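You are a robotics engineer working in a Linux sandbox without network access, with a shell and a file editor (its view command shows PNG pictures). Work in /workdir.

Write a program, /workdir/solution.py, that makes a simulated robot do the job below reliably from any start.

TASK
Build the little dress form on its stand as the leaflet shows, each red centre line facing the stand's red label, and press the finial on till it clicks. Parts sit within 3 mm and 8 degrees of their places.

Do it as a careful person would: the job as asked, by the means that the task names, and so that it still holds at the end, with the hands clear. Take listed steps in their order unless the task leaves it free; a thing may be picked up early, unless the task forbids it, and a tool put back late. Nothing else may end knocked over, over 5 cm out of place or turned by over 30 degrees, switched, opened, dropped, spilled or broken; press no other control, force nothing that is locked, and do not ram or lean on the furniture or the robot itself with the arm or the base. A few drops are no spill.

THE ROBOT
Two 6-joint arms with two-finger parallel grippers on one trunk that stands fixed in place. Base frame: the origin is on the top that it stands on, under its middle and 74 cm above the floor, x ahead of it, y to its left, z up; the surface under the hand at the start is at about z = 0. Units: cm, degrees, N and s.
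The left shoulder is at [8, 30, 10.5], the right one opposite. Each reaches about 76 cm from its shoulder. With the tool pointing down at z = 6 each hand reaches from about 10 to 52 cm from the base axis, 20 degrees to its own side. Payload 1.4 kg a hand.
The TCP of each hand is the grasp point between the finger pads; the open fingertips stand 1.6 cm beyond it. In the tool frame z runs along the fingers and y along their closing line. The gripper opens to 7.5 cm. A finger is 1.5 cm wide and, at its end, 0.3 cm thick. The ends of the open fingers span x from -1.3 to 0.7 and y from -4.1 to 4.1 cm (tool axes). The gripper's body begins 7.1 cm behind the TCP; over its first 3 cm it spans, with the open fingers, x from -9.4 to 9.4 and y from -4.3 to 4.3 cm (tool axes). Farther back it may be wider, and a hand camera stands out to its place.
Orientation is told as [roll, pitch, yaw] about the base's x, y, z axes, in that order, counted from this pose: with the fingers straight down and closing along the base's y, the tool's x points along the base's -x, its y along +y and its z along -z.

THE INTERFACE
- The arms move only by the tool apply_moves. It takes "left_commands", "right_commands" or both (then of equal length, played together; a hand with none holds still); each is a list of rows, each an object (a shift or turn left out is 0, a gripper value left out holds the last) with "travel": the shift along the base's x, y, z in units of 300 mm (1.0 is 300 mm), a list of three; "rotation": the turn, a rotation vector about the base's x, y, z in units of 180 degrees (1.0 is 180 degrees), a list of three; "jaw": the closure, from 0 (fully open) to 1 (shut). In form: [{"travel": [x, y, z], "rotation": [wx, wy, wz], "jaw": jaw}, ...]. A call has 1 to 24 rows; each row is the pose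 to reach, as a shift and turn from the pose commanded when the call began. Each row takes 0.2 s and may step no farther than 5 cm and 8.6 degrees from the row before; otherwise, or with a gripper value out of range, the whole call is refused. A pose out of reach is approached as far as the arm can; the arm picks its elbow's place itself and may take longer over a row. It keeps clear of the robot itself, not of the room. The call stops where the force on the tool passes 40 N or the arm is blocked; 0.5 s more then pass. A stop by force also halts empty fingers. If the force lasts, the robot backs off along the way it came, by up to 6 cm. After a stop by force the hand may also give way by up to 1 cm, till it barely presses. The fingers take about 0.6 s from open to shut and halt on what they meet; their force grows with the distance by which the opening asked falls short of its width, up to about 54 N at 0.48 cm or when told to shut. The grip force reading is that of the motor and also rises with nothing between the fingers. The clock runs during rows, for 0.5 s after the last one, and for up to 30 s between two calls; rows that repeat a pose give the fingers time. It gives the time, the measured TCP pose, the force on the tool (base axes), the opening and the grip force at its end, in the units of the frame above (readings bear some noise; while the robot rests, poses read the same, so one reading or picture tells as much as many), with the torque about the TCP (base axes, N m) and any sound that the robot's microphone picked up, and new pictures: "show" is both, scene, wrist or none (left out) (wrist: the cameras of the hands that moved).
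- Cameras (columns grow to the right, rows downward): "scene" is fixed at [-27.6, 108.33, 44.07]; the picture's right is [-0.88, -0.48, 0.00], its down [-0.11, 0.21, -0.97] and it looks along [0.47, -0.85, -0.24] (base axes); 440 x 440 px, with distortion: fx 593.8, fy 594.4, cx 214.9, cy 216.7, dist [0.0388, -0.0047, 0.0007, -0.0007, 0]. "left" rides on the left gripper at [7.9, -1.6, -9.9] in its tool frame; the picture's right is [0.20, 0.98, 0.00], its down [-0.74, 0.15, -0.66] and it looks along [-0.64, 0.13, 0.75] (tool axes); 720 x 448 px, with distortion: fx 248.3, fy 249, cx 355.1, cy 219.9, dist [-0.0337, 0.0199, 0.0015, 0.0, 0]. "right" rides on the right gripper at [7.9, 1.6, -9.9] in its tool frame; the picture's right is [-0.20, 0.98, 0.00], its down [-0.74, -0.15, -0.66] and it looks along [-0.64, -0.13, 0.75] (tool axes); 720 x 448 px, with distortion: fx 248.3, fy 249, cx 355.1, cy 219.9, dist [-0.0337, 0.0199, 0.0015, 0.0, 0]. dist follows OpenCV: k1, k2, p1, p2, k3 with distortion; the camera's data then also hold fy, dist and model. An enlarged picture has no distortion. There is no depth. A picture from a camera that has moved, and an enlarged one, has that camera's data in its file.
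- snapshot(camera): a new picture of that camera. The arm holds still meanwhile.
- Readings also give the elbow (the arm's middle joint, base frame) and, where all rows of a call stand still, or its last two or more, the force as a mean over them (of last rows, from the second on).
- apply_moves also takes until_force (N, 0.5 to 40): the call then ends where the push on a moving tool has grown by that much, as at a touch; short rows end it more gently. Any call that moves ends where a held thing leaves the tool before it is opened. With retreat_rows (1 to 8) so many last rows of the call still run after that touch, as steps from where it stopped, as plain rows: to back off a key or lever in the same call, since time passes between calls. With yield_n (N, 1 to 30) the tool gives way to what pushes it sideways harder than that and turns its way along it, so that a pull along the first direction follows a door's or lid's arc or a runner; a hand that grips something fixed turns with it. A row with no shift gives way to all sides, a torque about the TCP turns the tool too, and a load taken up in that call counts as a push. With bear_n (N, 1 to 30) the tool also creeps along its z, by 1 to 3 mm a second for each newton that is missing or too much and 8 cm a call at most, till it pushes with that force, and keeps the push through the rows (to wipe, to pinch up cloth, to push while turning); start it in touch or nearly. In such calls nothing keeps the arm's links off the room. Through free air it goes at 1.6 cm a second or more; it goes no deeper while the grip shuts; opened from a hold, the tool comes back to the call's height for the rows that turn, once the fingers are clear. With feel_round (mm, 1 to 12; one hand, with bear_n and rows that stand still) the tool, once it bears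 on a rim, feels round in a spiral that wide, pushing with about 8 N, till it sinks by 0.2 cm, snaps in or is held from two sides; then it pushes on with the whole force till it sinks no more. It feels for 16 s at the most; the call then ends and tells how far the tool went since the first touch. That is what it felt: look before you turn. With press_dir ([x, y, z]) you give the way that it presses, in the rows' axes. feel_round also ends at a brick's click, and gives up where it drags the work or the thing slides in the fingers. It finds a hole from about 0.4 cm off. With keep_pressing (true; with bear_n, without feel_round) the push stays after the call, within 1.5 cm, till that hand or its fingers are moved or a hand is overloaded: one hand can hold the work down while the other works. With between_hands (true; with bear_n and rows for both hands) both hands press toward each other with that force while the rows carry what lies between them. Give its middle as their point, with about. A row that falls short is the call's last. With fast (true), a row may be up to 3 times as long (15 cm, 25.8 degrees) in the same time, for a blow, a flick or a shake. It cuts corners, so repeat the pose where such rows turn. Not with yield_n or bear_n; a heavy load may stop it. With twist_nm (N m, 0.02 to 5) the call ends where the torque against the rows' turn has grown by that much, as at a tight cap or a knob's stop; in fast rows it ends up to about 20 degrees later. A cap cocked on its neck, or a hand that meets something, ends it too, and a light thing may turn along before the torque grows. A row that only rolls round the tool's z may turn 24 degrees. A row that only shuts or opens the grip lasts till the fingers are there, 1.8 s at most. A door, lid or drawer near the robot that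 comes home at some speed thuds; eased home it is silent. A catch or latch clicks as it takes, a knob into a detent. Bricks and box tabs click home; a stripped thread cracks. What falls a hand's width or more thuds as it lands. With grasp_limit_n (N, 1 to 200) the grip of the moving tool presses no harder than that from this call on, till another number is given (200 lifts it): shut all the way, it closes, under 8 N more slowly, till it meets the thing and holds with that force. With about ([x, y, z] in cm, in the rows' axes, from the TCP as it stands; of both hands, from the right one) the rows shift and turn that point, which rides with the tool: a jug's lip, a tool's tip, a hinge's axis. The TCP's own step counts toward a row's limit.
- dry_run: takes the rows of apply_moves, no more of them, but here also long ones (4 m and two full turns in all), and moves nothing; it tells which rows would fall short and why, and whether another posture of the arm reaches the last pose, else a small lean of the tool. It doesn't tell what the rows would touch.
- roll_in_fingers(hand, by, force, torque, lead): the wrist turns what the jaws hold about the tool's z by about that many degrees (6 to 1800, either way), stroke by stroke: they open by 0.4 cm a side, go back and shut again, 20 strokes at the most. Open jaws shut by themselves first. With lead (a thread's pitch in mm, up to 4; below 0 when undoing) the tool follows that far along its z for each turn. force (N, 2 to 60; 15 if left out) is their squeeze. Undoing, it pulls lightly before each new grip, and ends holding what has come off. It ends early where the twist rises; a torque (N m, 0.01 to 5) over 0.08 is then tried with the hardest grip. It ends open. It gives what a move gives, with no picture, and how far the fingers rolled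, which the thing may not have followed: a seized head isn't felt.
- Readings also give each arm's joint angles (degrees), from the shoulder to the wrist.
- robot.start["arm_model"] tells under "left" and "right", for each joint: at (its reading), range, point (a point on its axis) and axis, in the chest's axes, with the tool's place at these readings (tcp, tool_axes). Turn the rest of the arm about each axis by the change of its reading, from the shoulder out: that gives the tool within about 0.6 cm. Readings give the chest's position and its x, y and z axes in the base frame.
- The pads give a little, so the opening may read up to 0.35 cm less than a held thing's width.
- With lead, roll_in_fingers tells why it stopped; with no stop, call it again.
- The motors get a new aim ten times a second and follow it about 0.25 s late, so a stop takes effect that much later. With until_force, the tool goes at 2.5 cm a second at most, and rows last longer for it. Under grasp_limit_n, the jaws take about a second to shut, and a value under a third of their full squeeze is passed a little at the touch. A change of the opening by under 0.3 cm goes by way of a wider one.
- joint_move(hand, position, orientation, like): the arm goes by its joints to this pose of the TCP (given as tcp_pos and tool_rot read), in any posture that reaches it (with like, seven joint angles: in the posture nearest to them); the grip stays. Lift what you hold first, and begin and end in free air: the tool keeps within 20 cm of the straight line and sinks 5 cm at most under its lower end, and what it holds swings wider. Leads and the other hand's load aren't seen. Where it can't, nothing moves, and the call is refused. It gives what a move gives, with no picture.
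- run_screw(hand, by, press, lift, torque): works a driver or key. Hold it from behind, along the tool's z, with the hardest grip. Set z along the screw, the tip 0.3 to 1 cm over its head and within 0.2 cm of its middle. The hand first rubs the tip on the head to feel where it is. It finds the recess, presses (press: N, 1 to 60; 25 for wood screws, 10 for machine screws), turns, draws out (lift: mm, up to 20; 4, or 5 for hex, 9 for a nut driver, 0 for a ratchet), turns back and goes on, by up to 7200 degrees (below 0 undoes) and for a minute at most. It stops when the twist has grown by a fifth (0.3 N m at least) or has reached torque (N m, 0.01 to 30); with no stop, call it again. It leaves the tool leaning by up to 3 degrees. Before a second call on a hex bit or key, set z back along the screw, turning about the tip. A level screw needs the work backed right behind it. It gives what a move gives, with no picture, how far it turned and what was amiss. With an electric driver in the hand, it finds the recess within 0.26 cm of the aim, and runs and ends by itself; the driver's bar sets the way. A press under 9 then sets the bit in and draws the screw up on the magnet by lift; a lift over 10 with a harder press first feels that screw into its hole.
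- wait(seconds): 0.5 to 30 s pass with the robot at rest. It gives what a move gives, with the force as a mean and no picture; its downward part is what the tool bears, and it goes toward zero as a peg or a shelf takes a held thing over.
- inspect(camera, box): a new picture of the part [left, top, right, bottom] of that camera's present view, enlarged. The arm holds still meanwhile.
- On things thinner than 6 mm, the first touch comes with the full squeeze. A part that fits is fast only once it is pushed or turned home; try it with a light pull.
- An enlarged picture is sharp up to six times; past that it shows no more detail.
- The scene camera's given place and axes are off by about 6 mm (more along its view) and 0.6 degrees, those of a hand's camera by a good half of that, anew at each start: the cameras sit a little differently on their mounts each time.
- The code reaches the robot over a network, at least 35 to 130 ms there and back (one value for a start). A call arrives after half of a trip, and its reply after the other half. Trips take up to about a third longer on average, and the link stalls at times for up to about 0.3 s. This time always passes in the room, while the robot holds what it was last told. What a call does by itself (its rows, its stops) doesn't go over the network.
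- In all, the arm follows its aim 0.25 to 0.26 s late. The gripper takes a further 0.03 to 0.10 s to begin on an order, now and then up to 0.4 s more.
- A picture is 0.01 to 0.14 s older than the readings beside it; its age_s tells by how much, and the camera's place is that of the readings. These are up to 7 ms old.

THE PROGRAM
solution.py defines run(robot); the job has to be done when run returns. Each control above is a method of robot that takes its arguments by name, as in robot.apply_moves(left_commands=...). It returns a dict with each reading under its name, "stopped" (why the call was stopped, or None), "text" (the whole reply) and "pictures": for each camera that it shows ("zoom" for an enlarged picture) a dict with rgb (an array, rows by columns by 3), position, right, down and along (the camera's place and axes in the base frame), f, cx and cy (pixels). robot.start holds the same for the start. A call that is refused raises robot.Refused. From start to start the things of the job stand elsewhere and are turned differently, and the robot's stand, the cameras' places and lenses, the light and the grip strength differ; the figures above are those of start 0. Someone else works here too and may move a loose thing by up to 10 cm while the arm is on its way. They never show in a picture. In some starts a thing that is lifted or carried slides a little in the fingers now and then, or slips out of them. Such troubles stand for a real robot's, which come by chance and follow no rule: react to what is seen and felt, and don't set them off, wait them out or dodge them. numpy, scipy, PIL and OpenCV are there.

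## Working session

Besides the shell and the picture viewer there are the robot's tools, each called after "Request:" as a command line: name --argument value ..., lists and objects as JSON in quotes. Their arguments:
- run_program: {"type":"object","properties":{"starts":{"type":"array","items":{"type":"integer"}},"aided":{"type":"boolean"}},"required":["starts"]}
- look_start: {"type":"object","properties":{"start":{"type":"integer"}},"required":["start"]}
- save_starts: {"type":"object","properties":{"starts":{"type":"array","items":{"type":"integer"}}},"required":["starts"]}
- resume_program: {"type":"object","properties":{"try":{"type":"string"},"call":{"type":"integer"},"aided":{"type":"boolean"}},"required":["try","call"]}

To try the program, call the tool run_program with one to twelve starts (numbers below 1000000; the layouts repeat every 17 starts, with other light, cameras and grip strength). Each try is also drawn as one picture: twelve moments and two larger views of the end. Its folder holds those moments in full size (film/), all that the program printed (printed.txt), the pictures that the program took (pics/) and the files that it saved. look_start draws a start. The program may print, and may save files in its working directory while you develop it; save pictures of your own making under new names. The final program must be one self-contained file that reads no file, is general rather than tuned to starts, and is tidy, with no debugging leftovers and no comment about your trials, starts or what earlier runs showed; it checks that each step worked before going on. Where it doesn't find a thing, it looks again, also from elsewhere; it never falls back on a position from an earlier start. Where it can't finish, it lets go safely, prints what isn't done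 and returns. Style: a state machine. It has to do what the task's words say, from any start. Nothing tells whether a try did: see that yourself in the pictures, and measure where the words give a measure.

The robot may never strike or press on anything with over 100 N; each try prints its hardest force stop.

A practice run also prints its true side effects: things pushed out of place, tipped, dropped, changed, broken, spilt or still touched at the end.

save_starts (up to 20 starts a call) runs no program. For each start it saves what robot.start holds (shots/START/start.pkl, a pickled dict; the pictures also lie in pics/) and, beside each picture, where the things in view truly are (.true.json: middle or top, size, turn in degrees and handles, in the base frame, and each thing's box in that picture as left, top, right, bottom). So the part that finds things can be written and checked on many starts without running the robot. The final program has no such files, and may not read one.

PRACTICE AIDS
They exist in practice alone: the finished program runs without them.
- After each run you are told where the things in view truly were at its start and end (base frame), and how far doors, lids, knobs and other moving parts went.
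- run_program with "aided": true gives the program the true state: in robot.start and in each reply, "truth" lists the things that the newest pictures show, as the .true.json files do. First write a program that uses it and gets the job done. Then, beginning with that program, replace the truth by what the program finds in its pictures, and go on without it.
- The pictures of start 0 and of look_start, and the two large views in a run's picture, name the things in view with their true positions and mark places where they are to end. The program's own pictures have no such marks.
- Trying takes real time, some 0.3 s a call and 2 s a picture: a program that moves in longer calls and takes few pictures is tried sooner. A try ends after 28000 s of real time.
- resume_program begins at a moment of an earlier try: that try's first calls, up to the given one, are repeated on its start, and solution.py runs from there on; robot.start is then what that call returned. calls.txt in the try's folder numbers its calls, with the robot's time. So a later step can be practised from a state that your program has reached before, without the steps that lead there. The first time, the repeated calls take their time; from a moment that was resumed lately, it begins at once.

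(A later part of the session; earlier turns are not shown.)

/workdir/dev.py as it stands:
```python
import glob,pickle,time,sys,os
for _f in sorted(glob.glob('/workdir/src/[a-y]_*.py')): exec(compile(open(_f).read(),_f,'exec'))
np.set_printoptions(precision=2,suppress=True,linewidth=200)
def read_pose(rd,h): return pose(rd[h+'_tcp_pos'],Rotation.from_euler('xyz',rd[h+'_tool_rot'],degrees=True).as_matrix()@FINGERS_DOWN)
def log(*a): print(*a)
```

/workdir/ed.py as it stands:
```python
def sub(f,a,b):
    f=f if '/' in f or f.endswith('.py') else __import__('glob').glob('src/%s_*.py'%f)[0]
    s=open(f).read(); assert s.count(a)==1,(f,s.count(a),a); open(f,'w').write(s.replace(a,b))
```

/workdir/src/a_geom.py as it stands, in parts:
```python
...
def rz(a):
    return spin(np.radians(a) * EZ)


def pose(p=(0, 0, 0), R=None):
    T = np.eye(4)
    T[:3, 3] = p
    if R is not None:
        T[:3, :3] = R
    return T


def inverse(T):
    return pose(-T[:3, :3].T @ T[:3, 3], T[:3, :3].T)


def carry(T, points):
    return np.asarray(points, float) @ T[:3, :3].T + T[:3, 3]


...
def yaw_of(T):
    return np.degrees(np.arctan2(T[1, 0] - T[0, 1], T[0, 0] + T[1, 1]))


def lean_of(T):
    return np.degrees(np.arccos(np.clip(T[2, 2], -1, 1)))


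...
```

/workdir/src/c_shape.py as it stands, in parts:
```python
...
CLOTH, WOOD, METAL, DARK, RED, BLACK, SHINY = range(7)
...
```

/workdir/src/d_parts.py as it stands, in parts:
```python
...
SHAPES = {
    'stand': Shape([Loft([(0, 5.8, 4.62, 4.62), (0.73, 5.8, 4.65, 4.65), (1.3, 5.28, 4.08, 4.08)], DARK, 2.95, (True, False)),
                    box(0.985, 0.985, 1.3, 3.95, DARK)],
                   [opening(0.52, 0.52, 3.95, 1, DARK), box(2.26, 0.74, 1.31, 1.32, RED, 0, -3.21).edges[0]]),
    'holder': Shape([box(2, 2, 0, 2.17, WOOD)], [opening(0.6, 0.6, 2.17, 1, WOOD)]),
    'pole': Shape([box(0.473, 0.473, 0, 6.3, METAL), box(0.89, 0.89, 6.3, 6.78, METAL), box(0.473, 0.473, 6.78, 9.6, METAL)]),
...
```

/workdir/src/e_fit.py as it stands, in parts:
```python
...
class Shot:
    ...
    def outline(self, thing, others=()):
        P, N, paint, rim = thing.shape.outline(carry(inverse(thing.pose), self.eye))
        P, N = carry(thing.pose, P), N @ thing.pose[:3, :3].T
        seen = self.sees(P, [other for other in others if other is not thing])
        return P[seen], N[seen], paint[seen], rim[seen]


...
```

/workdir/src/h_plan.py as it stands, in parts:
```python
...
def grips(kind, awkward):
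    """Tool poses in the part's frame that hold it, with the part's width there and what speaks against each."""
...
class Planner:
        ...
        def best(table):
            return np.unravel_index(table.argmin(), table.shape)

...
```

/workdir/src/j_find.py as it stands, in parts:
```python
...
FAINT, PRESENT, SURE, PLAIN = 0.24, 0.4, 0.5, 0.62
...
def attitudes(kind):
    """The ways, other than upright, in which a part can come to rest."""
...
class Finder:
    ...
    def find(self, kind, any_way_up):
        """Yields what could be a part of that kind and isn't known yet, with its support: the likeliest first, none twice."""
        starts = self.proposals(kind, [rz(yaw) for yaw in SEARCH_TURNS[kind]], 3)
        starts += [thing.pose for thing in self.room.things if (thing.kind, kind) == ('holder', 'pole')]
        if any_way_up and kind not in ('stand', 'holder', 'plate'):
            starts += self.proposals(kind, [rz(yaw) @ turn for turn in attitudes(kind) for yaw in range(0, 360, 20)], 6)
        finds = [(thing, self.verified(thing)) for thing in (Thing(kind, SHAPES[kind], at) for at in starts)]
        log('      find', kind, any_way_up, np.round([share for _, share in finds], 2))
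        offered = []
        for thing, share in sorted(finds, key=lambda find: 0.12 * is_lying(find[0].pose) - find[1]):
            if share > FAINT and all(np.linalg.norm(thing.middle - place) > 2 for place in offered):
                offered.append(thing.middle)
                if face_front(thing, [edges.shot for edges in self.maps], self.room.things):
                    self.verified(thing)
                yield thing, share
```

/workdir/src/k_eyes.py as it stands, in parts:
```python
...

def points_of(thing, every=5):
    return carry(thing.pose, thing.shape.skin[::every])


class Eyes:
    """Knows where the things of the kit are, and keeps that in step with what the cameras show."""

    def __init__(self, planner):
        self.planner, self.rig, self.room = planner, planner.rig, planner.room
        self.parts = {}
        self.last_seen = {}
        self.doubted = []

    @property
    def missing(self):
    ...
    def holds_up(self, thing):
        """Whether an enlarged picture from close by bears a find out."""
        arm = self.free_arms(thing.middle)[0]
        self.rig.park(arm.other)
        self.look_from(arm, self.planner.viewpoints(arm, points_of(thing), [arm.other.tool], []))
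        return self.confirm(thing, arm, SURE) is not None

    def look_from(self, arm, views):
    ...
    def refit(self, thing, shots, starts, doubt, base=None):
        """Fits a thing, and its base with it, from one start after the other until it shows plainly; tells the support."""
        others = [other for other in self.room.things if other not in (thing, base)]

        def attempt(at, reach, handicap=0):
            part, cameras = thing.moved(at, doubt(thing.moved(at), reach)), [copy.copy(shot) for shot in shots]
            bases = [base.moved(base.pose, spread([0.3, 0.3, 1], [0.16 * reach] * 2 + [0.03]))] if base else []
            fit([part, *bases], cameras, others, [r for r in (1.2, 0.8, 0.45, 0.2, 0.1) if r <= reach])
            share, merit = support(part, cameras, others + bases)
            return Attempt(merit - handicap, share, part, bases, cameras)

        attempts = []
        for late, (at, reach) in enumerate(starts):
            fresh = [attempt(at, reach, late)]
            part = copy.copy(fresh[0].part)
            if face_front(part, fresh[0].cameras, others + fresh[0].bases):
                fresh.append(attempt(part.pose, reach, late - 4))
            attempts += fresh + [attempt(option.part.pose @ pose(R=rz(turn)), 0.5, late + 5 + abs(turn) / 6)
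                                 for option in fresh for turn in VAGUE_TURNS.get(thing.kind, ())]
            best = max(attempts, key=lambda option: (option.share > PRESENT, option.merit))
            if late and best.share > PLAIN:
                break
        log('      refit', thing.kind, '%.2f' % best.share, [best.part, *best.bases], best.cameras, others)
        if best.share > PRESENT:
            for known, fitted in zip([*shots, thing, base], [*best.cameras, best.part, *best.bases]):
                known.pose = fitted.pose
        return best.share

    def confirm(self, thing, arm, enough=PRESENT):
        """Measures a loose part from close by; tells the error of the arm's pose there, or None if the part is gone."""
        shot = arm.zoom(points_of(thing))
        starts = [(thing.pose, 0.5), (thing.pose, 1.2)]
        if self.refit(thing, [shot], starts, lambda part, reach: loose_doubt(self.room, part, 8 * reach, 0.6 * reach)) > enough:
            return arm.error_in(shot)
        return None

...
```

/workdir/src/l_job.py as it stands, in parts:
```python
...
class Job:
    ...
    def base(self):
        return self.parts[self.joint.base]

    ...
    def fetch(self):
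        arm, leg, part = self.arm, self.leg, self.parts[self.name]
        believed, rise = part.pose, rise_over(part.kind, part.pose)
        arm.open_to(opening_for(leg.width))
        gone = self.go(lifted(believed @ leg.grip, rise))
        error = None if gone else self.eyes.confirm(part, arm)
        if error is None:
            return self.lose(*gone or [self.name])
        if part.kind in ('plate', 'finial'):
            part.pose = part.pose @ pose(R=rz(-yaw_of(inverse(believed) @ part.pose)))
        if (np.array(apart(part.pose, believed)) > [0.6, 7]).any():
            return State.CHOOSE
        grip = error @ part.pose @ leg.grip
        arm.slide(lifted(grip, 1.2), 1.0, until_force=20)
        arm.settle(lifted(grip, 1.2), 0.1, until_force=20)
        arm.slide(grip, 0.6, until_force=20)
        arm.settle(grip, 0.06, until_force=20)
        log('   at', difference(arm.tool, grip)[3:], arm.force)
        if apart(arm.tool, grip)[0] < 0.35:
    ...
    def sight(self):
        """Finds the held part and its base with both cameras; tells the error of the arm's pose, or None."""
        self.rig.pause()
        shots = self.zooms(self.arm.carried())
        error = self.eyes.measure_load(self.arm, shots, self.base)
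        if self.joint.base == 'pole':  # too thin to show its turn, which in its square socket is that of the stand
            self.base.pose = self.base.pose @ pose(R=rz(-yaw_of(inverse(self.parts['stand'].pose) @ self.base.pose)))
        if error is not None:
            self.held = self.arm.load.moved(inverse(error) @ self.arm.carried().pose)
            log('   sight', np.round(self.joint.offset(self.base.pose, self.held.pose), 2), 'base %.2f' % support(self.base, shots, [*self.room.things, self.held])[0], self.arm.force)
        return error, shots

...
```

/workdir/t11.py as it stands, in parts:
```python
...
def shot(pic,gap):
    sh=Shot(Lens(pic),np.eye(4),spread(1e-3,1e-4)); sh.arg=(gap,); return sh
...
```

```bash
cd /workdir; cat t25.py; grep -E "find|found|refit" runs/030_start215/log.txt | head -60 | cut -c1-150
```

```text
# offline run of the state machine with ideal perception
exec(open('/workdir/fake.py').read())
exec(open('xlib.py').read()); PICS=False
VERBOSE=os.environ.get('V')
_log=log
def log(tag,*a):
    if tag=='STATE': JOB[0]=a[1]
    if VERBOSE: _log(tag,*a)
    elif tag=='TROUBLE': _log(tag,*a)
    elif tag.strip()=='plan': print('  ',a[0],a[1],fmt(a[2]),'%.1f'%time.process_time())
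    elif 'viewpoint' in tag: print(tag,*a)
LYING={}
if os.path.exists('lying.pkl'): LYING=pickle.load(open('lying.pkl','rb'))
def survey(self):
    room=self.room; T=self.rig.robot.truth
    room.board=pose([t['centre'][:2]+[0] for t in T if 'board' in t['name']][0]); th=[]
    for t in T:
        k=tkind(t)
        if k:
            at=truth_pose(k,t)
            if t['tilt']>45: at=LYING.get(N%17,resting(room,k,rz(t['yaw'])@attitudes(k)[0],np.array([t['centre']]))[0])
            th.append(Thing(k,SHAPES[k],at))
        if k=='pole': th.append(Thing('holder',SHAPES['holder'],truth_pose(k,t)))
    th.sort(key=lambda t:t.pose[1,3]); room.things=list(th)
    for name in KIT:
        c=[t for t in th if t.kind==kind_of(name)]
        if c: th.remove(c[0])
        else: c=[Thing(kind_of(name),SHAPES[kind_of(name)],np.eye(4))]; c[0].pose=pose(self.planner.free_spots(c[0],[room.board[:3,3]])[0]); room.things+=c; print('   invented',name)
        self.parts[name]=c[0]
    room.unseen=0
    for h,a in self.rig.arms.items():
        a.anchor=a.shot_of(Lens(self.rig.robot.start['pictures'][h]),a.model.camera(a.motors),spread(1,1)); a.follow([joints_for(h,x,9) for x in (a.tool,lifted(a.tool@pose(R=ry(-22)),6),lookout(h,0))])
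    HOOK(self)
    return State.CHOOSE
HOOK=lambda job:None
Job.survey=survey
Arm.snapshot=lambda self:None
Arm.zoom=lambda self,p:None
Eyes.check_round=lambda self,s:[]
Eyes.confirm=lambda self,t,a:np.eye(4)
Eyes.measure_load=lambda self,*a:np.eye(4)
def refit(self,part,shots,starts,*a): part.pose=starts[1][0]; return 1
Eyes.refit=refit
support=lambda *a:(1,100)
_open=Arm.open_to
Arm.open_to=lambda self,g:_open(self,g or JOB[0].leg.width)
def press(self): self.push(0,10); self.clicked=True; return State.RELEASE
Job.press=press
Job.seat=lambda self:(self.push(0,10),State.RELEASE)[1]
def play(n):
    global N; N=n
    print('--- layout',n); t0=time.process_time(); robot=Fake(n); job=Job(robot); job.run(); print('   legs',job.legs,'clock %.0f calls %d cpu %.0f'%(robot.clock,robot.n,time.process_time()-t0)); return job
if __name__=='__main__':
    for n in map(int,sys.argv[1:]): play(n)
      find stand False [0.56 0.18 0.16]
   found stand stand [31.73  8.03  0.64] yaw -89.6 lean 0.4 TRUE d[0.02 0.02 0.02] yaw -90 tilt 0 (own yaw -90)
      find holder False [0.61 0.61 0.14]
   found holder holder [45.73 20.99  0.61] yaw -0.7 lean 0.9
      find hip False [0.42 0.1  0.07]
      find bust False [0.35 0.33 0.1 ]
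      find waist False [0.58 0.13 0.49]
   found waist waist [33.52 24.34  0.58] yaw -10.1 lean 1.1 TRUE d[ 0.04 -0.07 -0.03] yaw -11 tilt 0 (own yaw -10)
      find cage False [0.48 0.21 0.31]
      find pole False [0.43 0.43 0.2  0.43]
      find arm False [0.38 0.34 0.26]
      find arm False [0.38 0.34 0.26]
      find neck False [0.48 0.51 0.14]
   found neck neck [16.27 -1.73  0.35] yaw -128.9 lean 16.1 TRUE d[-0.03  0.02 -0.09] yaw -124 tilt 18 (own yaw -129)
      find finial False [0.77 0.   0.  ]
   found finial finial [38.59 17.29  0.7 ] yaw -7.3 lean 0.1 TRUE d[ 0.01 -0.04  0.11] yaw 35 tilt 0 (own yaw -8)
      find plate False [0.71 0.36 0.34]
   found plate plate [ 35.64 -12.17   0.58] yaw -5.1 lean 1.0 TRUE d[ 0.03  0.01 -0.02] yaw -13 tilt 0 (own yaw -5)
      find hip True [0.42 0.09 0.07 0.2  0.17 0.13 0.09 0.15 0.19]
      refit 0.59 #43 hip [ 48.25 -12.12   0.59] yaw 120.8 lean 0.8 TRUE d[ 0.16  0.1  -0.01] yaw 121 tilt 0 (own yaw 121)
   found hip hip [ 48.25 -12.12   0.59] yaw 120.8 lean 0.8 TRUE d[ 0.16  0.1  -0.01] yaw 121 tilt 0 (own yaw 121)
      find bust True [0.35 0.33 0.1  0.19 0.18 0.16 0.17 0.19 0.15]
      refit 0.74 #48 bust [47.17 12.61  0.51] yaw -76.1 lean 0.3 TRUE d[ 0.14 -0.06 -0.09] yaw -77 tilt 0 (own yaw -76)
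   found bust bust [47.17 12.61  0.51] yaw -76.1 lean 0.3 TRUE d[ 0.14 -0.06 -0.09] yaw -77 tilt 0 (own yaw -76)
      find cage True [0.48 0.21 0.31 0.38 0.38 0.38 0.22 0.18 0.18]
      refit 0.78 #52 cage [38.94 33.47  0.64] yaw 25.2 lean 0.4 TRUE d[0.02 0.03 0.04] yaw 25 tilt 0 (own yaw 25)
   found cage cage [38.94 33.47  0.64] yaw 25.2 lean 0.4 TRUE d[0.02 0.03 0.04] yaw 25 tilt 0 (own yaw 25)
      find pole True [0.43 0.43 0.22 0.43 0.42 0.52 0.51 0.44 0.29 0.54]
      refit 0.69 #56 pole [45.75 21.04  0.61] yaw 92.7 lean 1.0 TRUE d[ 0.01 -0.    0.01] yaw -90 tilt 0 (own yaw 92)
   found pole pole [45.75 21.04  0.61] yaw 92.7 lean 1.0 TRUE d[ 0.01 -0.    0.01] yaw -90 tilt 0 (own yaw 92)
      find arm True [0.38 0.34 0.26 0.2  0.16 0.17 0.25 0.22 0.18]
      refit 0.85 #60 arm [18.32  6.35  0.53] yaw 32.5 lean 0.5 TRUE d[ 0.09  0.05 -0.08] yaw 32 tilt 0 (own yaw 32)
   found first arm arm [18.32  6.35  0.53] yaw 32.5 lean 0.5 TRUE d[ 0.09  0.05 -0.08] yaw 32 tilt 0 (own yaw 32)
      find arm True [0.34 0.26 0.34 0.2  0.16 0.17 0.25 0.22 0.18]
      refit 0.87 #64 arm [18.33  6.34  0.48] yaw 31.8 lean 0.2 TRUE d[ 0.11  0.03 -0.12] yaw 32 tilt 0 (own yaw 32)
   found second arm arm [18.33  6.34  0.48] yaw 31.8 lean 0.2 TRUE d[ 0.11  0.03 -0.12] yaw 32 tilt 0 (own yaw 32)
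      refit 0.81 #69 arm [18.27  6.24  0.48] yaw 31.8 lean 0.1 TRUE d[ 0.06 -0.07 -0.12] yaw 32 tilt 0 (own yaw 32)
      refit 0.94 #78 arm [21.55 37.84  6.66] yaw 40.3 lean 0.7 TRUE d[ 0.07 -0.14 -0.14] yaw 41 tilt 1 (own yaw 40)
      refit 0.83 #85 arm [21.71 38.01  0.56] yaw 40.5 lean 0.1 TRUE d[ 0.08 -0.06 -0.04] yaw 40 tilt 0 (own yaw 40)
      find arm False [0.15 0.15 0.  ]
      find arm True [0.15 0.15 0.   0.22 0.16 0.27 0.16 0.12 0.21]
      refit 0.03 #108 arm [14.94 -7.51  0.6 ] yaw 132.7 lean 87.1 TRUE d[-33.75  -4.93  -3.25] yaw 103 tilt 0 (own yaw 132)
      find arm False [0.2  0.   0.14]
      find arm True [0.2  0.   0.14 0.01 0.25 0.02 0.29 0.13 0.24]
      refit 0.17 #122 arm [28.25 25.05  1.5 ] yaw 36.6 lean 85.7 TRUE d[ 10.15 -13.81  -2.29] yaw 40 tilt 0 (own yaw 36)
      find arm False [0.52 0.48 0.44]
   found second arm arm [49.35  1.27  0.64] yaw 97.0 lean 0.3 TRUE d[ 0.12 -0.14  0.04] yaw 103 tilt 0 (own yaw 97)
      refit 0.94 #149 finial [38.59 17.34  0.65] yaw -7.2 lean 0.1 TRUE d[0.01 0.01 0.06] yaw 35 tilt 0 (own yaw -8)
      refit 0.96 #159 finial [21.79 -7.17  4.66] yaw -19.9 lean 0.7 TRUE d[ 0.1  -0.01 -0.03] yaw 22 tilt 0 (own yaw -20)
      refit 0.93 #166 finial [21.85 -7.1   0.59] yaw -20.0 lean 0.0 TRUE d[ 0.06 -0.06 -0.  ] yaw 22 tilt 0 (own yaw -20)
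      refit 0.78 #171 pole [45.77 21.1   0.63] yaw 90.2 lean 1.1 TRUE d[0.02 0.02 0.03] yaw -90 tilt 0 (own yaw 90)
      refit 0.70 #188 pole [31.53  8.11  6.37] yaw 89.4 lean 1.9 TRUE d[-0.02  0.03 -0.03] yaw -90 tilt 2 (own yaw 89)
      refit 0.71 #194 pole [31.69  8.05  4.92] yaw 90.2 lean 0.6 TRUE d[-0.02 -0.    0.02] yaw -89 tilt 1 (own yaw 90)
      refit 0.69 #198 pole [31.75  8.09  4.11] yaw 90.8 lean 0.5 TRUE d[0.   0.06 0.01] yaw -89 tilt 0 (own yaw 91)
      refit 0.69 #204 pole [31.81  8.06  1.99] yaw 91.0 lean 1.0 TRUE d[ 0.01  0.01 -0.01] yaw -89 tilt 1 (own yaw 91)
      refit 0.76 #210 pole [31.74  8.07  1.97] yaw -88.7 lean 0.0 TRUE d[ 0.02  0.07 -0.03] yaw -89 tilt 0 (own yaw -89)
      refit 0.76 #217 cage [38.94 33.46  0.63] yaw 24.9 lean 0.4 TRUE d[0.04 0.02 0.03] yaw 25 tilt 0 (own yaw 25)
      refit 0.64 #234 cage [31.99  8.31 13.9 ] yaw -87.9 lean 0.3 TRUE d[-0.03  0.01  0.  ] yaw -88 tilt 0 (own yaw -88)
      refit 0.67 #241 cage [31.67  7.89  9.71] yaw -89.9 lean 0.2 TRUE d[ 0.05 -0.01  0.01] yaw -90 tilt 0 (own yaw -90)
      refit 0.68 #246 cage [31.75  7.99  8.98] yaw -89.6 lean 0.2 TRUE d[ 0.03 -0.    0.08] yaw -90 tilt 1 (own yaw -90)
```

```bash
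cd /workdir; grep -E "plan first|refit|SEARCH|found first" runs/030_start302/log.txt | sed -n 1,46p | cut -c1-150; ls runs/030_start302/fit_00* | head -30
```

```text
   found first arm arm [39.37 -2.73  0.59] yaw 170.7 lean 1.4 TRUE d[0.11 0.06 0.  ] yaw 171 tilt 0 (own yaw 171)
      refit 0.78 #46 bust [51.61 27.22  0.57] yaw -144.9 lean 0.6 TRUE d[ 0.07  0.05 -0.02] yaw -144 tilt 0 (own yaw -145)
   plan first arm -inf left grip yaw 180 tilt 15 w 2.7 stage [27.   18.15  0.6 ] yaw -120.0 lean 0.0
      refit 0.86 #51 arm [39.27 -2.71  0.63] yaw 156.2 lean 1.0 TRUE d[ 0.03 -0.    0.04] yaw 171 tilt 0 (own yaw 157)
   plan first arm -inf left grip yaw 180 tilt 15 w 2.7 stage [27.   18.15  0.6 ] yaw -120.0 lean 0.0
      refit 0.82 #56 arm [39.28 -2.73  0.63] yaw 144.3 lean 1.0 TRUE d[ 0.02 -0.06  0.03] yaw 171 tilt 0 (own yaw 145)
   plan first arm -inf left grip yaw 180 tilt 15 w 2.7 stage [27.   18.15  0.6 ] yaw -120.0 lean 0.0
      refit 0.76 #61 arm [39.32 -2.77  0.57] yaw 132.4 lean 1.1 TRUE d[ 0.05 -0.14 -0.03] yaw 171 tilt 0 (own yaw 133)
   plan first arm -inf left grip yaw 180 tilt 15 w 2.7 stage [27.   18.15  0.6 ] yaw -120.0 lean 0.0
      refit 0.68 #66 arm [39.36 -2.86  0.48] yaw 118.0 lean 1.3 TRUE d[ 0.05 -0.25 -0.11] yaw 171 tilt 0 (own yaw 118)
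   plan first arm -inf left grip yaw 180 tilt 15 w 2.7 stage [27.   18.15  0.6 ] yaw -120.0 lean 0.0
      refit 0.63 #71 arm [39.31 -2.94  0.37] yaw 92.4 lean 2.2 TRUE d[-0.05 -0.39 -0.22] yaw 171 tilt 0 (own yaw 93)
   plan first arm -inf left grip yaw 180 tilt 20 w 2.7 stage [27.03 23.15  0.6 ] yaw -120.0 lean 0.0
      refit 0.42 #76 arm [39.23 -2.9   0.35] yaw 71.3 lean 2.6 TRUE d[-0.2  -0.38 -0.24] yaw 171 tilt 0 (own yaw 72)
   plan first arm -inf left grip yaw 180 tilt 30 w 2.7 stage [27.03 23.15  0.6 ] yaw -120.0 lean 0.0
      refit 0.46 #81 arm [38.98 -2.95  0.31] yaw 7.0 lean 3.0 TRUE d[-0.68 -0.28 -0.28] yaw 171 tilt 0 (own yaw 7)
   plan first arm -inf left grip yaw 0 tilt 25 w 2.7 stage [36.98 13.1   0.6 ] yaw -20.0 lean 0.0
      refit 0.53 #86 arm [39.61 -2.75  0.16] yaw 82.9 lean 10.3 TRUE d[-0.57 -0.31 -0.51] yaw 171 tilt 0 (own yaw 83)
   plan first arm -inf left grip yaw 180 tilt 25 w 2.7 stage [27.03 23.15  0.6 ] yaw -120.0 lean 0.0
      refit 0.63 #91 arm [39.21 -3.71 -0.79] yaw 63.8 lean 5.4 TRUE d[-0.22 -1.46 -1.42] yaw 171 tilt 0 (own yaw 64)
   plan first arm -inf right grip yaw 0 tilt 5 w 2.7 stage [ 21.74 -31.82   0.6 ] yaw -80.0 lean 0.0
== SEARCH first arm call 97 clock 185.5 real 349 cpu 54
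   found first arm arm [39.31 -2.74  0.66] yaw 136.4 lean 0.9 TRUE d[ 0.01 -0.13  0.06] yaw 171 tilt 0 (own yaw 137)
   plan first arm -inf left grip yaw 180 tilt 15 w 2.7 stage [27.   18.15  0.6 ] yaw -120.0 lean 0.0
      refit 0.68 #114 arm [39.29 -2.73  0.61] yaw 124.3 lean 0.9 TRUE d[-0.03 -0.13  0.01] yaw 171 tilt 0 (own yaw 125)
   plan first arm -inf left grip yaw 180 tilt 15 w 2.7 stage [27.   18.15  0.6 ] yaw -120.0 lean 0.0
      refit 0.68 #119 arm [39.28 -2.82  0.56] yaw 98.7 lean 1.5 TRUE d[-0.1  -0.26 -0.04] yaw 171 tilt 0 (own yaw 99)
   plan first arm -inf left grip yaw 180 tilt 15 w 2.7 stage [27.   18.15  0.6 ] yaw -120.0 lean 0.0
      refit 0.47 #124 arm [39.28 -2.77  0.51] yaw 114.4 lean 2.3 TRUE d[ 0.04 -0.17 -0.09] yaw 171 tilt 0 (own yaw 115)
   plan first arm -inf left grip yaw 180 tilt 15 w 2.7 stage [27.   18.15  0.6 ] yaw -120.0 lean 0.0
      refit 0.55 #129 arm [39.27 -2.82  0.46] yaw 98.3 lean 2.3 TRUE d[-0.05 -0.27 -0.14] yaw 171 tilt 0 (own yaw 99)
   plan first arm -inf left grip yaw 180 tilt 20 w 2.7 stage [27.03 23.15  0.6 ] yaw -120.0 lean 0.0
      refit 0.57 #134 arm [39.24 -2.97  0.46] yaw 165.5 lean 2.1 TRUE d[ 0.12 -0.12 -0.15] yaw 171 tilt 0 (own yaw 166)
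   plan first arm -inf left grip yaw 180 tilt 15 w 2.7 stage [27.   18.15  0.6 ] yaw -120.0 lean 0.0
      refit 0.84 #139 arm [39.34 -2.75  0.45] yaw 156.6 lean 1.0 TRUE d[ 0.19 -0.03 -0.15] yaw 171 tilt 0 (own yaw 157)
   plan first arm -inf left grip yaw 180 tilt 15 w 2.7 stage [27.   18.15  0.6 ] yaw -120.0 lean 0.0
      refit 0.81 #144 arm [39.36 -2.75  0.44] yaw 154.9 lean 0.7 TRUE d[ 0.2  -0.05 -0.16] yaw 171 tilt 0 (own yaw 155)
      refit 0.94 #158 arm [26.84 18.06  6.28] yaw -120.0 lean 1.5 TRUE d[ 0.11  0.08 -0.02] yaw -104 tilt 1 (own yaw -120)
      refit 0.81 #165 arm [26.91 18.2   0.55] yaw -120.5 lean 0.3 TRUE d[ 0.06  0.04 -0.05] yaw -104 tilt 0 (own yaw -120)
      refit 0.81 #170 arm [25.97  8.81  0.58] yaw -39.2 lean 0.7 TRUE d[ 0.12 -0.03 -0.03] yaw -39 tilt 0 (own yaw -39)
      refit 0.92 #181 arm [ 21.94 -16.73   6.46] yaw -19.8 lean 1.6 TRUE d[ 0.09  0.05 -0.03] yaw -19 tilt 1 (own yaw -19)
      refit 0.82 #188 arm [ 21.86 -16.72   0.53] yaw -20.0 lean 0.1 TRUE d[ 0.13  0.01 -0.07] yaw -19 tilt 0 (own yaw -20)
      refit 0.88 #195 neck [ 27.72 -11.66   0.56] yaw 145.8 lean 0.1 TRUE d[ 0.07 -0.01 -0.01] yaw 147 tilt 0 (own yaw 146)
      refit 0.88 #210 neck [ 41.72 -21.56   5.72] yaw -119.8 lean 0.2 TRUE d[ 0.02  0.06 -0.04] yaw -118 tilt 1 (own yaw -119)
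      refit 0.89 #217 neck [ 41.87 -21.88   0.57] yaw -120.1 lean 0.1 TRUE d[-0.03  0.05  0.  ] yaw -118 tilt 0 (own yaw -120)
      refit 0.89 #222 plate [21.94  0.74  0.6 ] yaw -7.0 lean 0.5 TRUE d[0.02 0.06 0.  ] yaw 0 tilt 0 (own yaw -7)
runs/030_start302/fit_0046_bust.jpg
runs/030_start302/fit_0051_arm.jpg
runs/030_start302/fit_0056_arm.jpg
runs/030_start302/fit_0061_arm.jpg
runs/030_start302/fit_0066_arm.jpg
runs/030_start302/fit_0071_arm.jpg
runs/030_start302/fit_0076_arm.jpg
runs/030_start302/fit_0081_arm.jpg
runs/030_start302/fit_0086_arm.jpg
runs/030_start302/fit_0091_arm.jpg
```

```bash
cd /workdir; python - <<'F'
import cv2,numpy as np
ims=[cv2.imread('runs/030_start302/fit_%04d_arm.jpg'%n) for n in (51,56,66,139)]
ims=[cv2.resize(i,(720,int(720*i.shape[0]/i.shape[1]))) for i in ims]
h=min(i.shape[0] for i in ims); ims=[i[:h] for i in ims]
cv2.imwrite('v/a.jpg',np.vstack([np.hstack(ims[:2]),np.hstack(ims[2:])]))
F
cat bench.py; cat mkbench.py | head -60; ls bench | wc -l
```

```text
exec(open('/workdir/dev.py').read())
exec(open('/workdir/xlib.py').read())
import json
PICS=False
CAST={}
def cast_of(run,arm):
    if (run,arm.hand) not in CAST:
        r=run.replace('021','020'); d=json.load(open('/workdir/runs/%s/pics/000_%s.json'%(r,arm.hand))); d['rgb']=cv2.imread('/workdir/runs/%s/pics/000_%s.png'%(r,arm.hand))[...,::-1].copy()
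        a=Arm.__new__(Arm); a.hand=arm.hand; a.rig=type('R',(),dict(readings={arm.hand+'_finger_gap':7.5})); a.model=arm.model
        CAST[run,arm.hand]=a.colour_cast(Lens(d))
    return CAST[run,arm.hand]
class Dummy: n=0
def case(f):
    job,obj,tb=load(f,Dummy()); JOB[0]=job; TRUEBOARD[:]=tb; tag=f.split('_')[-2]; run='_'.join(os.path.basename(f).split('_')[:2])
    shots=[obj[2]] if tag=='confirm' else obj[1]
    for s in shots:
        if np.ndim(s.lens.cast)==0: s.lens.cast=cast_of(run,job.rig.arms[s.hand.shape.key[0]])
    return job,obj,tag,shots
def err(thing):
    job=JOB[0]; c=[t for t in job.rig.readings.get('truth') or [] if tkind(t)==thing.kind]
    if not c: return np.full(4,np.nan)
    T=pose(TRUEBOARD[0])@inverse(job.room.board)@thing.pose; P=carry(T,thing.shape.skin); m=(P.max(0)+P.min(0))/2 if is_lying(T) else carry(T,thing.shape.middle)
    t=min(c,key=lambda t:np.linalg.norm(t['centre']-m)); per=dict(pole=90,cage=180,plate=1e-3,finial=1e-3).get(thing.kind,360)
    return np.r_[m-t['centre'],np.nan if is_lying(T) else (yaw_of(T)-t['yaw']+per/2)%per-per/2]
LAST=[None]
def log(tag,*a):
    if tag.strip()=='refit': LAST[0]=a
def evaluate(f,turn=0):
    job,obj,tag,shots=case(f); t=time.process_time()
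    R=pose(R=rz(turn))
    if tag=='confirm':
        thing,arm,shot=obj; arm.zoom=lambda p:shot; thing.pose=thing.pose@R; job.eyes.confirm(thing,arm)
    elif tag=='load':
        arm,shots,reach,base=obj; arm.load.pose=arm.load.pose@R; job.eyes.measure_load(arm,shots,base)
    else:
        job.parts[obj[0]].pose=job.parts[obj[0]].pose@R; job.offset_seen(*obj)
    kind,s,trial,cams,others=LAST[0]
    return float(s),err(trial[0]),err(trial[1]) if len(trial)>1 else np.full(4,np.nan),time.process_time()-t
def show_case(out):
    kind,s,trial,cams,others=LAST[0]; im=np.hstack([overlay(z,trial,others) for z in cams])
    if out: cv2.imwrite(out,im)
    return im
def files(*kinds): return [f for f in sorted(glob.glob('/workdir/bench/*.pkl')) if (not kinds or f[:-4].split('_')[-1] in kinds) and not ('022_start29' in f and int(f.split('_')[-3])>890)]
def _ev(a): return evaluate(*a)
def table(fs,turn=0,bad=3.5):
    from multiprocessing import Pool
    with Pool(2) as p: res=p.map(_ev,[(f,turn) for f in fs])
    by=collections.defaultdict(list)
    for f,r in zip(fs,res):
        by[tuple(f[:-4].split('_')[-2:])].append(r)
        if abs(r[1][3])>bad or np.abs(r[1][:3]).max()>.33 or r[0]<.5: print('  !',os.path.basename(f),r[0],r[1])
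    for k,v in sorted(by.items()):
        E=np.array([r[1] for r in v]); B=np.array([r[2] for r in v]); rms=lambda x:np.sqrt(np.nanmean(x**2,0)) if np.isfinite(x).any() else 0
        print(k,len(v),'support %.3f'%np.mean([r[0] for r in v]),'rms',np.round(rms(E),3),'rel',np.round(rms(E-B),3),'t %.2f'%np.mean([r[3] for r in v]))
    return res
if __name__=='__main__':
    import warnings; warnings.simplefilter('ignore'); np.set_printoptions(precision=3)
    table(files(*sys.argv[2:]),float(sys.argv[1]))
# replays a run with its own code and saves the inputs of each measurement
import sys,glob,json
run=sys.argv[1]
code=open('/workdir/runs/%s/solution.py'%run).read().replace('def run(self):','def run(self, state=State.SURVEY):').replace('        state = State.SURVEY\n','')
exec(compile(code,'sol','exec')); run=sys.argv[1]
src=open('/workdir/replay.py').read(); exec(src[src.index('import json'):src.index("if __name__")])
PICS=False
def dump(tag,kind,obj):
    job=JOB[0]; r=job.rig.robot
    save('/workdir/bench/%s_%04d_%s_%s.pkl'%(run,r.n,tag,kind),(job,obj,list(TRUEBOARD)),r)
_z=Arm.zoom; _c=Eyes.confirm; _m=Eyes.measure_load; _o=getattr(Job,'offset_seen',None)
def confirm(self,thing,arm):
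    shot=_z(arm,points_of(thing)); dump('confirm',thing.kind,(thing,arm,shot))
    Arm.zoom=lambda *a: shot
    try: return _c(self,thing,arm)
    finally: Arm.zoom=_z
def measure_load(self,arm,shots,reach,base=None):
    dump('load',arm.load.kind,(arm,shots,reach,base)); return _m(self,arm,shots,reach,base)
def offset_seen(self,name,shots):
    dump('seen',kind_of(name),(name,shots)); return _o(self,name,shots)
Eyes.confirm=confirm; Eyes.measure_load=measure_load; Job.offset_seen=offset_seen
if '_identify' in globals(): Eyes.identify=_identify
n=int(sys.argv[2]) if len(sys.argv)>2 else min(int(f.split('_')[-2]) for f in glob.glob('/workdir/runs/%s/state_*CHOOSE.pkl'%run))
replay(run,n,10**6,loose=False)
346
```

View /workdir/v/a.jpg

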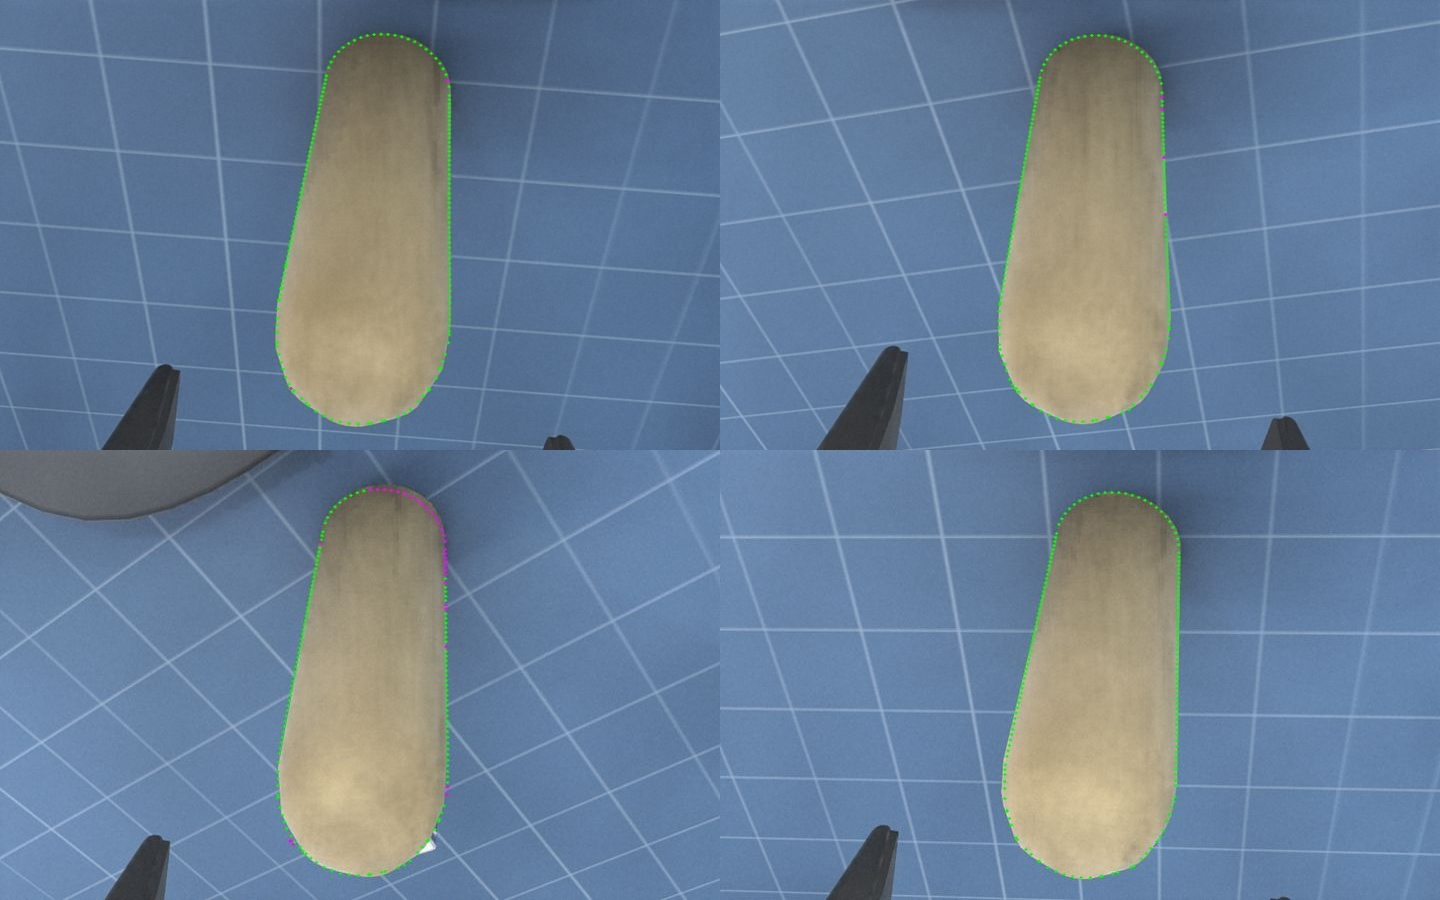

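```bash
cd /workdir; cat > /tmp/p.py <<'F'
from ed import sub
sub('k','''def points_of(thing, every=5):
    return carry(thing.pose, thing.shape.skin[::every])
''','''def points_of(thing, every=5):
    return carry(thing.pose, thing.shape.skin[::every])


def shows_turn(thing, shots):
    """Whether anything is in view that tells how the part is turned about its axis; of an arm, only the hook does."""
    if thing.kind == 'arm':
        return sum((shot.outline(thing)[2] == METAL).sum() for shot in shots) > 10
    return thing.kind not in ('plate', 'finial')


def turned_like(at, model):
    return at @ pose(R=rz(-yaw_of(inverse(model) @ at)))
''')
sub('k','''        log('      refit', thing.kind,''','''        if not shows_turn(thing, best.cameras) and not shows_turn(best.part, best.cameras):
            best.part.pose = turned_like(best.part.pose, thing.pose)
        log('      refit', thing.kind,''')
sub('l','''        if part.kind in ('plate', 'finial'):
            part.pose = part.pose @ pose(R=rz(-yaw_of(inverse(believed) @ part.pose)))
''','')
sub('l','''self.base.pose = self.base.pose @ pose(R=rz(-yaw_of(inverse(self.parts['stand'].pose) @ self.base.pose)))''','''self.base.pose = turned_like(self.base.pose, self.parts['stand'].pose)''')
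sub('j','''        offered = []
''','''        offered = [thing.middle for thing in self.room.things if thing.kind == kind]
''')
sub('k','''        return self.confirm(thing, arm, SURE) is not None
''','''        return self.confirm(thing, arm, SURE) is not None and all(
            np.linalg.norm(thing.middle - known.middle) > 2 for known in self.room.things if known.kind == thing.kind)
''')
F
PYTHONPATH=. python /tmp/p.py; cat dev.py; sed -n 1,235p src/a_geom.py
```

```text
import glob,pickle,time,sys,os
for _f in sorted(glob.glob('/workdir/src/[a-y]_*.py')): exec(compile(open(_f).read(),_f,'exec'))
np.set_printoptions(precision=2,suppress=True,linewidth=200)
def read_pose(rd,h): return pose(rd[h+'_tcp_pos'],Rotation.from_euler('xyz',rd[h+'_tool_rot'],degrees=True).as_matrix()@FINGERS_DOWN)
def log(*a): print(*a)
"""Builds the little dress form on its stand.

Lengths are in cm and angles in degrees unless a name says otherwise; a pose is a 4 x 4 matrix.
The readings of the arms are some degrees off, so every hand camera is located on the grid of the
project board, the arms are calibrated from that, and parts are measured by fitting their outlines.
"""
import collections
import copy
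import enum
import functools
import itertools

import cv2
import numpy as np
from scipy import ndimage
from scipy.sparse.csgraph import dijkstra
from scipy.spatial import ConvexHull
from scipy.spatial.distance import cdist
from scipy.spatial.transform import Rotation

# ---------------------------------------------------------------- poses

EX, EY, EZ = np.eye(3)
HANDS = ('left', 'right')
SIDE = {'left': 1, 'right': -1}
OTHER = {'left': 'right', 'right': 'left'}
FINGERS_DOWN = np.diag([-1.0, 1.0, -1.0])


def spin(w):
    """Rotation matrix of a rotation vector in radians."""
    return cv2.Rodrigues(np.asarray(w, float))[0]


def spin_vector(R):
    return Rotation.from_matrix(R).as_rotvec()


def rx(a):
    return spin(np.radians(a) * EX)


def ry(a):
    return spin(np.radians(a) * EY)


def rz(a):
    return spin(np.radians(a) * EZ)


def pose(p=(0, 0, 0), R=None):
    T = np.eye(4)
    T[:3, 3] = p
    if R is not None:
        T[:3, :3] = R
    return T


def inverse(T):
    return pose(-T[:3, :3].T @ T[:3, 3], T[:3, :3].T)


def carry(T, points):
    return np.asarray(points, float) @ T[:3, :3].T + T[:3, 3]


def shifted(T, d):
    return pose(T[:3, 3] + d, T[:3, :3])


def lifted(T, height):
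    raised = T.copy()
    raised[..., 2, 3] += height
    return raised


def nudged(T, d):
    """The pose turned about its own origin by d[:3] (radians) and shifted by d[3:], in base axes."""
    return pose(T[:3, 3] + d[3:], spin(d[:3]) @ T[:3, :3])


def difference(A, B):
    """The nudge that takes pose B to pose A."""
    return np.r_[spin_vector(A[:3, :3] @ B[:3, :3].T), A[:3, 3] - B[:3, 3]]


def apart(A, B):
    """Distance and angle between two poses."""
    d = difference(A, B)
    return np.linalg.norm(d[3:]), np.degrees(np.linalg.norm(d[:3]))


def unit(v):
    return v / np.maximum(np.linalg.norm(v, axis=-1, keepdims=True), 1e-12)


def wrap(a):
    return (a + 180) % 360 - 180


def yaw_of(T):
    return np.degrees(np.arctan2(T[1, 0] - T[0, 1], T[0, 0] + T[1, 1]))


def lean_of(T):
    return np.degrees(np.arccos(np.clip(T[2, 2], -1, 1)))


def aim(heading, tilt):
    """Tool axes: closing line level, fingers swung from straight down towards the heading."""
    return rz(heading) @ ry(-tilt) @ FINGERS_DOWN


def turn_between(a, b):
    axis = np.cross(a, b)
    return spin(unit(axis) * np.arctan2(np.linalg.norm(axis), a @ b))


# ---------------------------------------------------------------- the arms' kinematics

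JOINT_LOW = np.array([-148.0, -88, 2, -88, 2, -118])
JOINT_HIGH = np.array([173.0, 118, 175, 88, 178, 118])
UPPER_ARM, FOREARM, FOREARM_KINK, WRIST, HAND, HAND_OFFSET = 26.4, 25.22, 13.76, 7.54, 16.48, 4.4
TURRET = np.array([6.0, 30.0, 10.5])


def forward(hand, q):
    """The tool's pose, and the places of shoulder, elbow, wrist, knuckle and wrist motor."""
    side = SIDE[hand]
    R = rz(-side * q[0])
    fore, tip = np.radians([q[1] + q[2] - FOREARM_KINK, q[1]])
    shoulder = TURRET * [1, side, 1] + 2 * R[:, 0]
    elbow = shoulder + UPPER_ARM * R @ [np.sin(tip), 0, np.cos(tip)]
    wrist = elbow + FOREARM * R @ [np.sin(fore), 0, np.cos(fore)]
    R = R @ ry(q[1] + q[2] + q[3] - 180)
    knuckle = wrist - WRIST * R[:, 2]
    joints = np.array([shoulder, elbow, wrist, knuckle, knuckle + 5 * R[:, 0]])
    R = R @ rx(side * (q[4] - 90)) @ rz(side * q[5])
    return pose(knuckle - R @ [HAND_OFFSET, 0, HAND], R @ FINGERS_DOWN), joints


def joints_for(hand, T, stretch=0.96):
    """Joint angles for one tool pose or a stack of them; NaN where the arm is too short."""
    side = SIDE[hand]
    W = T[..., :3, 3] - HAND_OFFSET * T[..., :3, 0] - HAND * T[..., :3, 2] - TURRET * [1, side, 1]
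    turn = np.arctan2(W[..., 1], W[..., 0])
    c, s = np.cos(turn)[..., None], np.sin(turn)[..., None]
    M = T[..., :3, :3] * np.diag(FINGERS_DOWN)
    out, across, up = c * M[..., 0, :] + s * M[..., 1, :], c * M[..., 1, :] - s * M[..., 0, :], M[..., 2, :]
    pitch = np.arctan2(out[..., 2], up[..., 2])
    r = np.hypot(W[..., 0], W[..., 1]) - 2 + WRIST * np.sin(pitch)
    z = W[..., 2] + WRIST * np.cos(pitch)
    cosine = (r * r + z * z - UPPER_ARM ** 2 - FOREARM ** 2) / (2 * UPPER_ARM * FOREARM)
    bend = np.arccos(np.where(np.abs(cosine) < stretch, np.clip(cosine, -1, 1), np.nan))
    lift = np.arctan2(r, z) - np.arctan2(FOREARM * np.sin(bend), UPPER_ARM + FOREARM * np.cos(bend))
    q = np.stack([-side * turn, lift, bend, pitch - lift - bend, -side * np.arcsin(np.clip(across[..., 2], -1, 1)),
                  side * np.arctan2(across[..., 0], across[..., 1])], -1)
    return np.degrees(q) + [0, 0, FOREARM_KINK, 180 - FOREARM_KINK, 90, 0]


def joint_room(q):
    """Degrees left to the nearest joint stop."""
    return np.nan_to_num(np.minimum(q - JOINT_LOW, JOINT_HIGH - q).min(-1), nan=-99.0)


class ArmModel:
    """Maps motor readings to the true poses of camera and fingers; learns from located pictures."""
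    SPREAD = np.r_[[2.5] * 6, [0.4] * 4, [2.0, 2.0, 0.5], [1.0, 1.0, 2.0], [0.35] * 3, [0.8, 0.8, 1.5]]
    REST = np.array([0.0, 10, 80, 65])
    NOISE = np.r_[np.radians([0.1] * 3), [0.045] * 3]

    def __init__(self, hand, mount):
        self.hand = hand
        self.mount = mount
        self.eye = mount
        self.foot = TURRET * [1, SIDE[hand], 0]
        self.errors = np.zeros(len(self.SPREAD))
        self.covariance = np.diag(self.SPREAD ** 2)
        self.sightings = []

    def camera(self, q, errors=None):
        e = self.errors if errors is None else errors
        bent = q + e[:6]
        bent[1:5] += e[6:10] * np.radians(q[1:5] - np.r_[self.REST[1:], 90])
        T = forward(self.hand, bent)[0] @ pose(e[16:19], spin(np.radians(e[19:22]))) @ self.mount
        return pose(self.foot + e[10:13], spin(np.radians(e[13:16]))) @ shifted(T, -self.foot)

    def tool(self, q):
        return self.camera(q) @ inverse(self.eye)

    def joints(self, T):
        """Motor angles that truly bring the fingers to T."""
        read = T
        for _ in range(3):
            q = joints_for(self.hand, read)
            if np.isnan(q).any():
                return q
            read = read @ inverse(self.tool(q)) @ T
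        return joints_for(self.hand, read)

    def slopes(self, q):
        T = self.camera(q)
        return np.array([difference(self.camera(q, self.errors + step), T)
                         for step in np.eye(len(self.errors)) * 1e-3]).T / 1e-3

    def doubt(self, q):
        """Covariance of the predicted camera pose."""
        J = self.slopes(q)
        return J @ self.covariance @ J.T + np.diag(self.NOISE ** 2)

    def learn(self, q, T, covariance):
        weight = np.linalg.inv(covariance + np.diag(self.NOISE ** 2))
        self.sightings.append([q, T, weight, self.slopes(q)])
        early = len(self.sightings) < 8
        for _ in range(2 if early else 1):
            H = np.diag(self.SPREAD ** -2.0)
            g = -H @ self.errors
            for sighting in self.sightings:
                if early:
                    sighting[3] = self.slopes(sighting[0])
                at, seen, W, J = sighting
                r = difference(seen, self.camera(at))
                W = W if early else W / max(1, r @ W @ r / 15)
                H += J.T @ W @ J
                g += J.T @ W @ r
            self.covariance = np.linalg.inv(H)
            self.errors = self.errors + self.covariance @ g

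    def rebase(self, T):
        """Takes what was learnt over into a frame that differs a little by T."""
        self.errors[10:13] = carry(T, self.foot + self.errors[10:13]) - self.foot
        self.errors[15] += yaw_of(T)
        for sighting in self.sightings:
            sighting[1] = T @ sighting[1]
```

```bash
cd /workdir; nproc; python -c "import mujoco" ; python -c "import pybullet"; cat > t46.py <<'F'
exec(open('dev.py').read()); np.set_printoptions(precision=2,suppress=True)
for k in ('pole','cage','hip','waist','bust','arm','neck','finial'):
    print(k,len(grips(k,False)[0]),len(grips(k,True)[0]))
    for R in attitudes(k):
        down=-R[2]; print('   down',down,'lean %.0f'%lean_of(pose(R=R)),'h %.2f'%((SHAPES[k].skin-SHAPES[k].middle)@down).max())
F
python t46.py
```

```text
2
pole 60 136
   down [ 1.   -0.04 -0.07] lean 86 h 0.82
   down [-0.01  1.   -0.04] lean 88 h 0.83
   down [ 0.05 -1.   -0.06] lean 86 h 0.83
   down [-1.    0.08 -0.04] lean 87 h 0.89
   down [-0. -0.  1.] lean 180 h 4.80
cage 30 476
   down [-0. -0.  1.] lean 180 h 1.45
   down [0.07 1.   0.  ] lean 90 h 2.72
   down [-0.03 -1.   -0.02] lean 89 h 2.73
hip 60 124
   down [0.   0.96 0.27] lean 106 h 2.76
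   down [ 0.02 -1.    0.05] lean 93 h 2.80
   down [ 0.05 -0.57  0.82] lean 145 h 3.31
   down [-0.4  -0.01  0.92] lean 156 h 3.59
waist 60 125
   down [ 0.01 -0.5   0.87] lean 150 h 2.18
   down [0.05 0.57 0.82] lean 145 h 2.20
   down [0.02 1.   0.08] lean 94 h 2.32
   down [-0.03 -1.   -0.02] lean 89 h 2.41
   down [0.99 0.06 0.08] lean 95 h 3.48
bust 60 134
   down [ 0.05 -0.9   0.44] lean 116 h 2.19
   down [-0.03  0.99  0.15] lean 99 h 2.90
arm 90 816
   down [-0.37 -0.93 -0.03] lean 88 h 1.08
   down [-0.35  0.94 -0.03] lean 88 h 1.10
   down [-0.99  0.05 -0.16] lean 81 h 1.33
   down [ 0.41  0.91 -0.01] lean 90 h 1.34
   down [0.93 0.35 0.02] lean 91 h 1.42
   down [ 0.85 -0.53  0.01] lean 91 h 1.46
neck 360 816
   down [0.78 0.16 0.61] lean 128 h 1.32
   down [ 0.23 -0.76  0.61] lean 128 h 1.32
   down [-0.68  0.41  0.61] lean 128 h 1.32
   down [-0.66 -0.45  0.6 ] lean 127 h 1.33
   down [-0.19  0.98  0.06] lean 93 h 1.33
   down [-0.4  -0.91  0.09] lean 95 h 1.33
   down [0.56 0.83 0.08] lean 95 h 1.33
   down [ 0.83 -0.55  0.13] lean 98 h 1.35
finial 360 816
   down [ 0.92 -0.38 -0.08] lean 86 h 1.03
   down [ 0.39 -0.92 -0.05] lean 87 h 1.04
   down [-0.94 -0.34 -0.08] lean 85 h 1.04
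   down [-0.42 -0.9  -0.1 ] lean 84 h 1.04
   down [-0.3   0.95 -0.1 ] lean 84 h 1.05
   down [ 0.92  0.38 -0.1 ] lean 84 h 1.05
   down [-0.91  0.42 -0.06] lean 87 h 1.05
   down [ 0.25 -0.6   0.76] lean 139 h 1.39
   down [0.65 0.27 0.71] lean 135 h 1.40
   down [-0.59  0.28  0.76] lean 139 h 1.40Traceback (most recent call last):
  File "<string>", line 1, in <module>
    import pybullet
ModuleNotFoundError: No module named 'pybullet'
```

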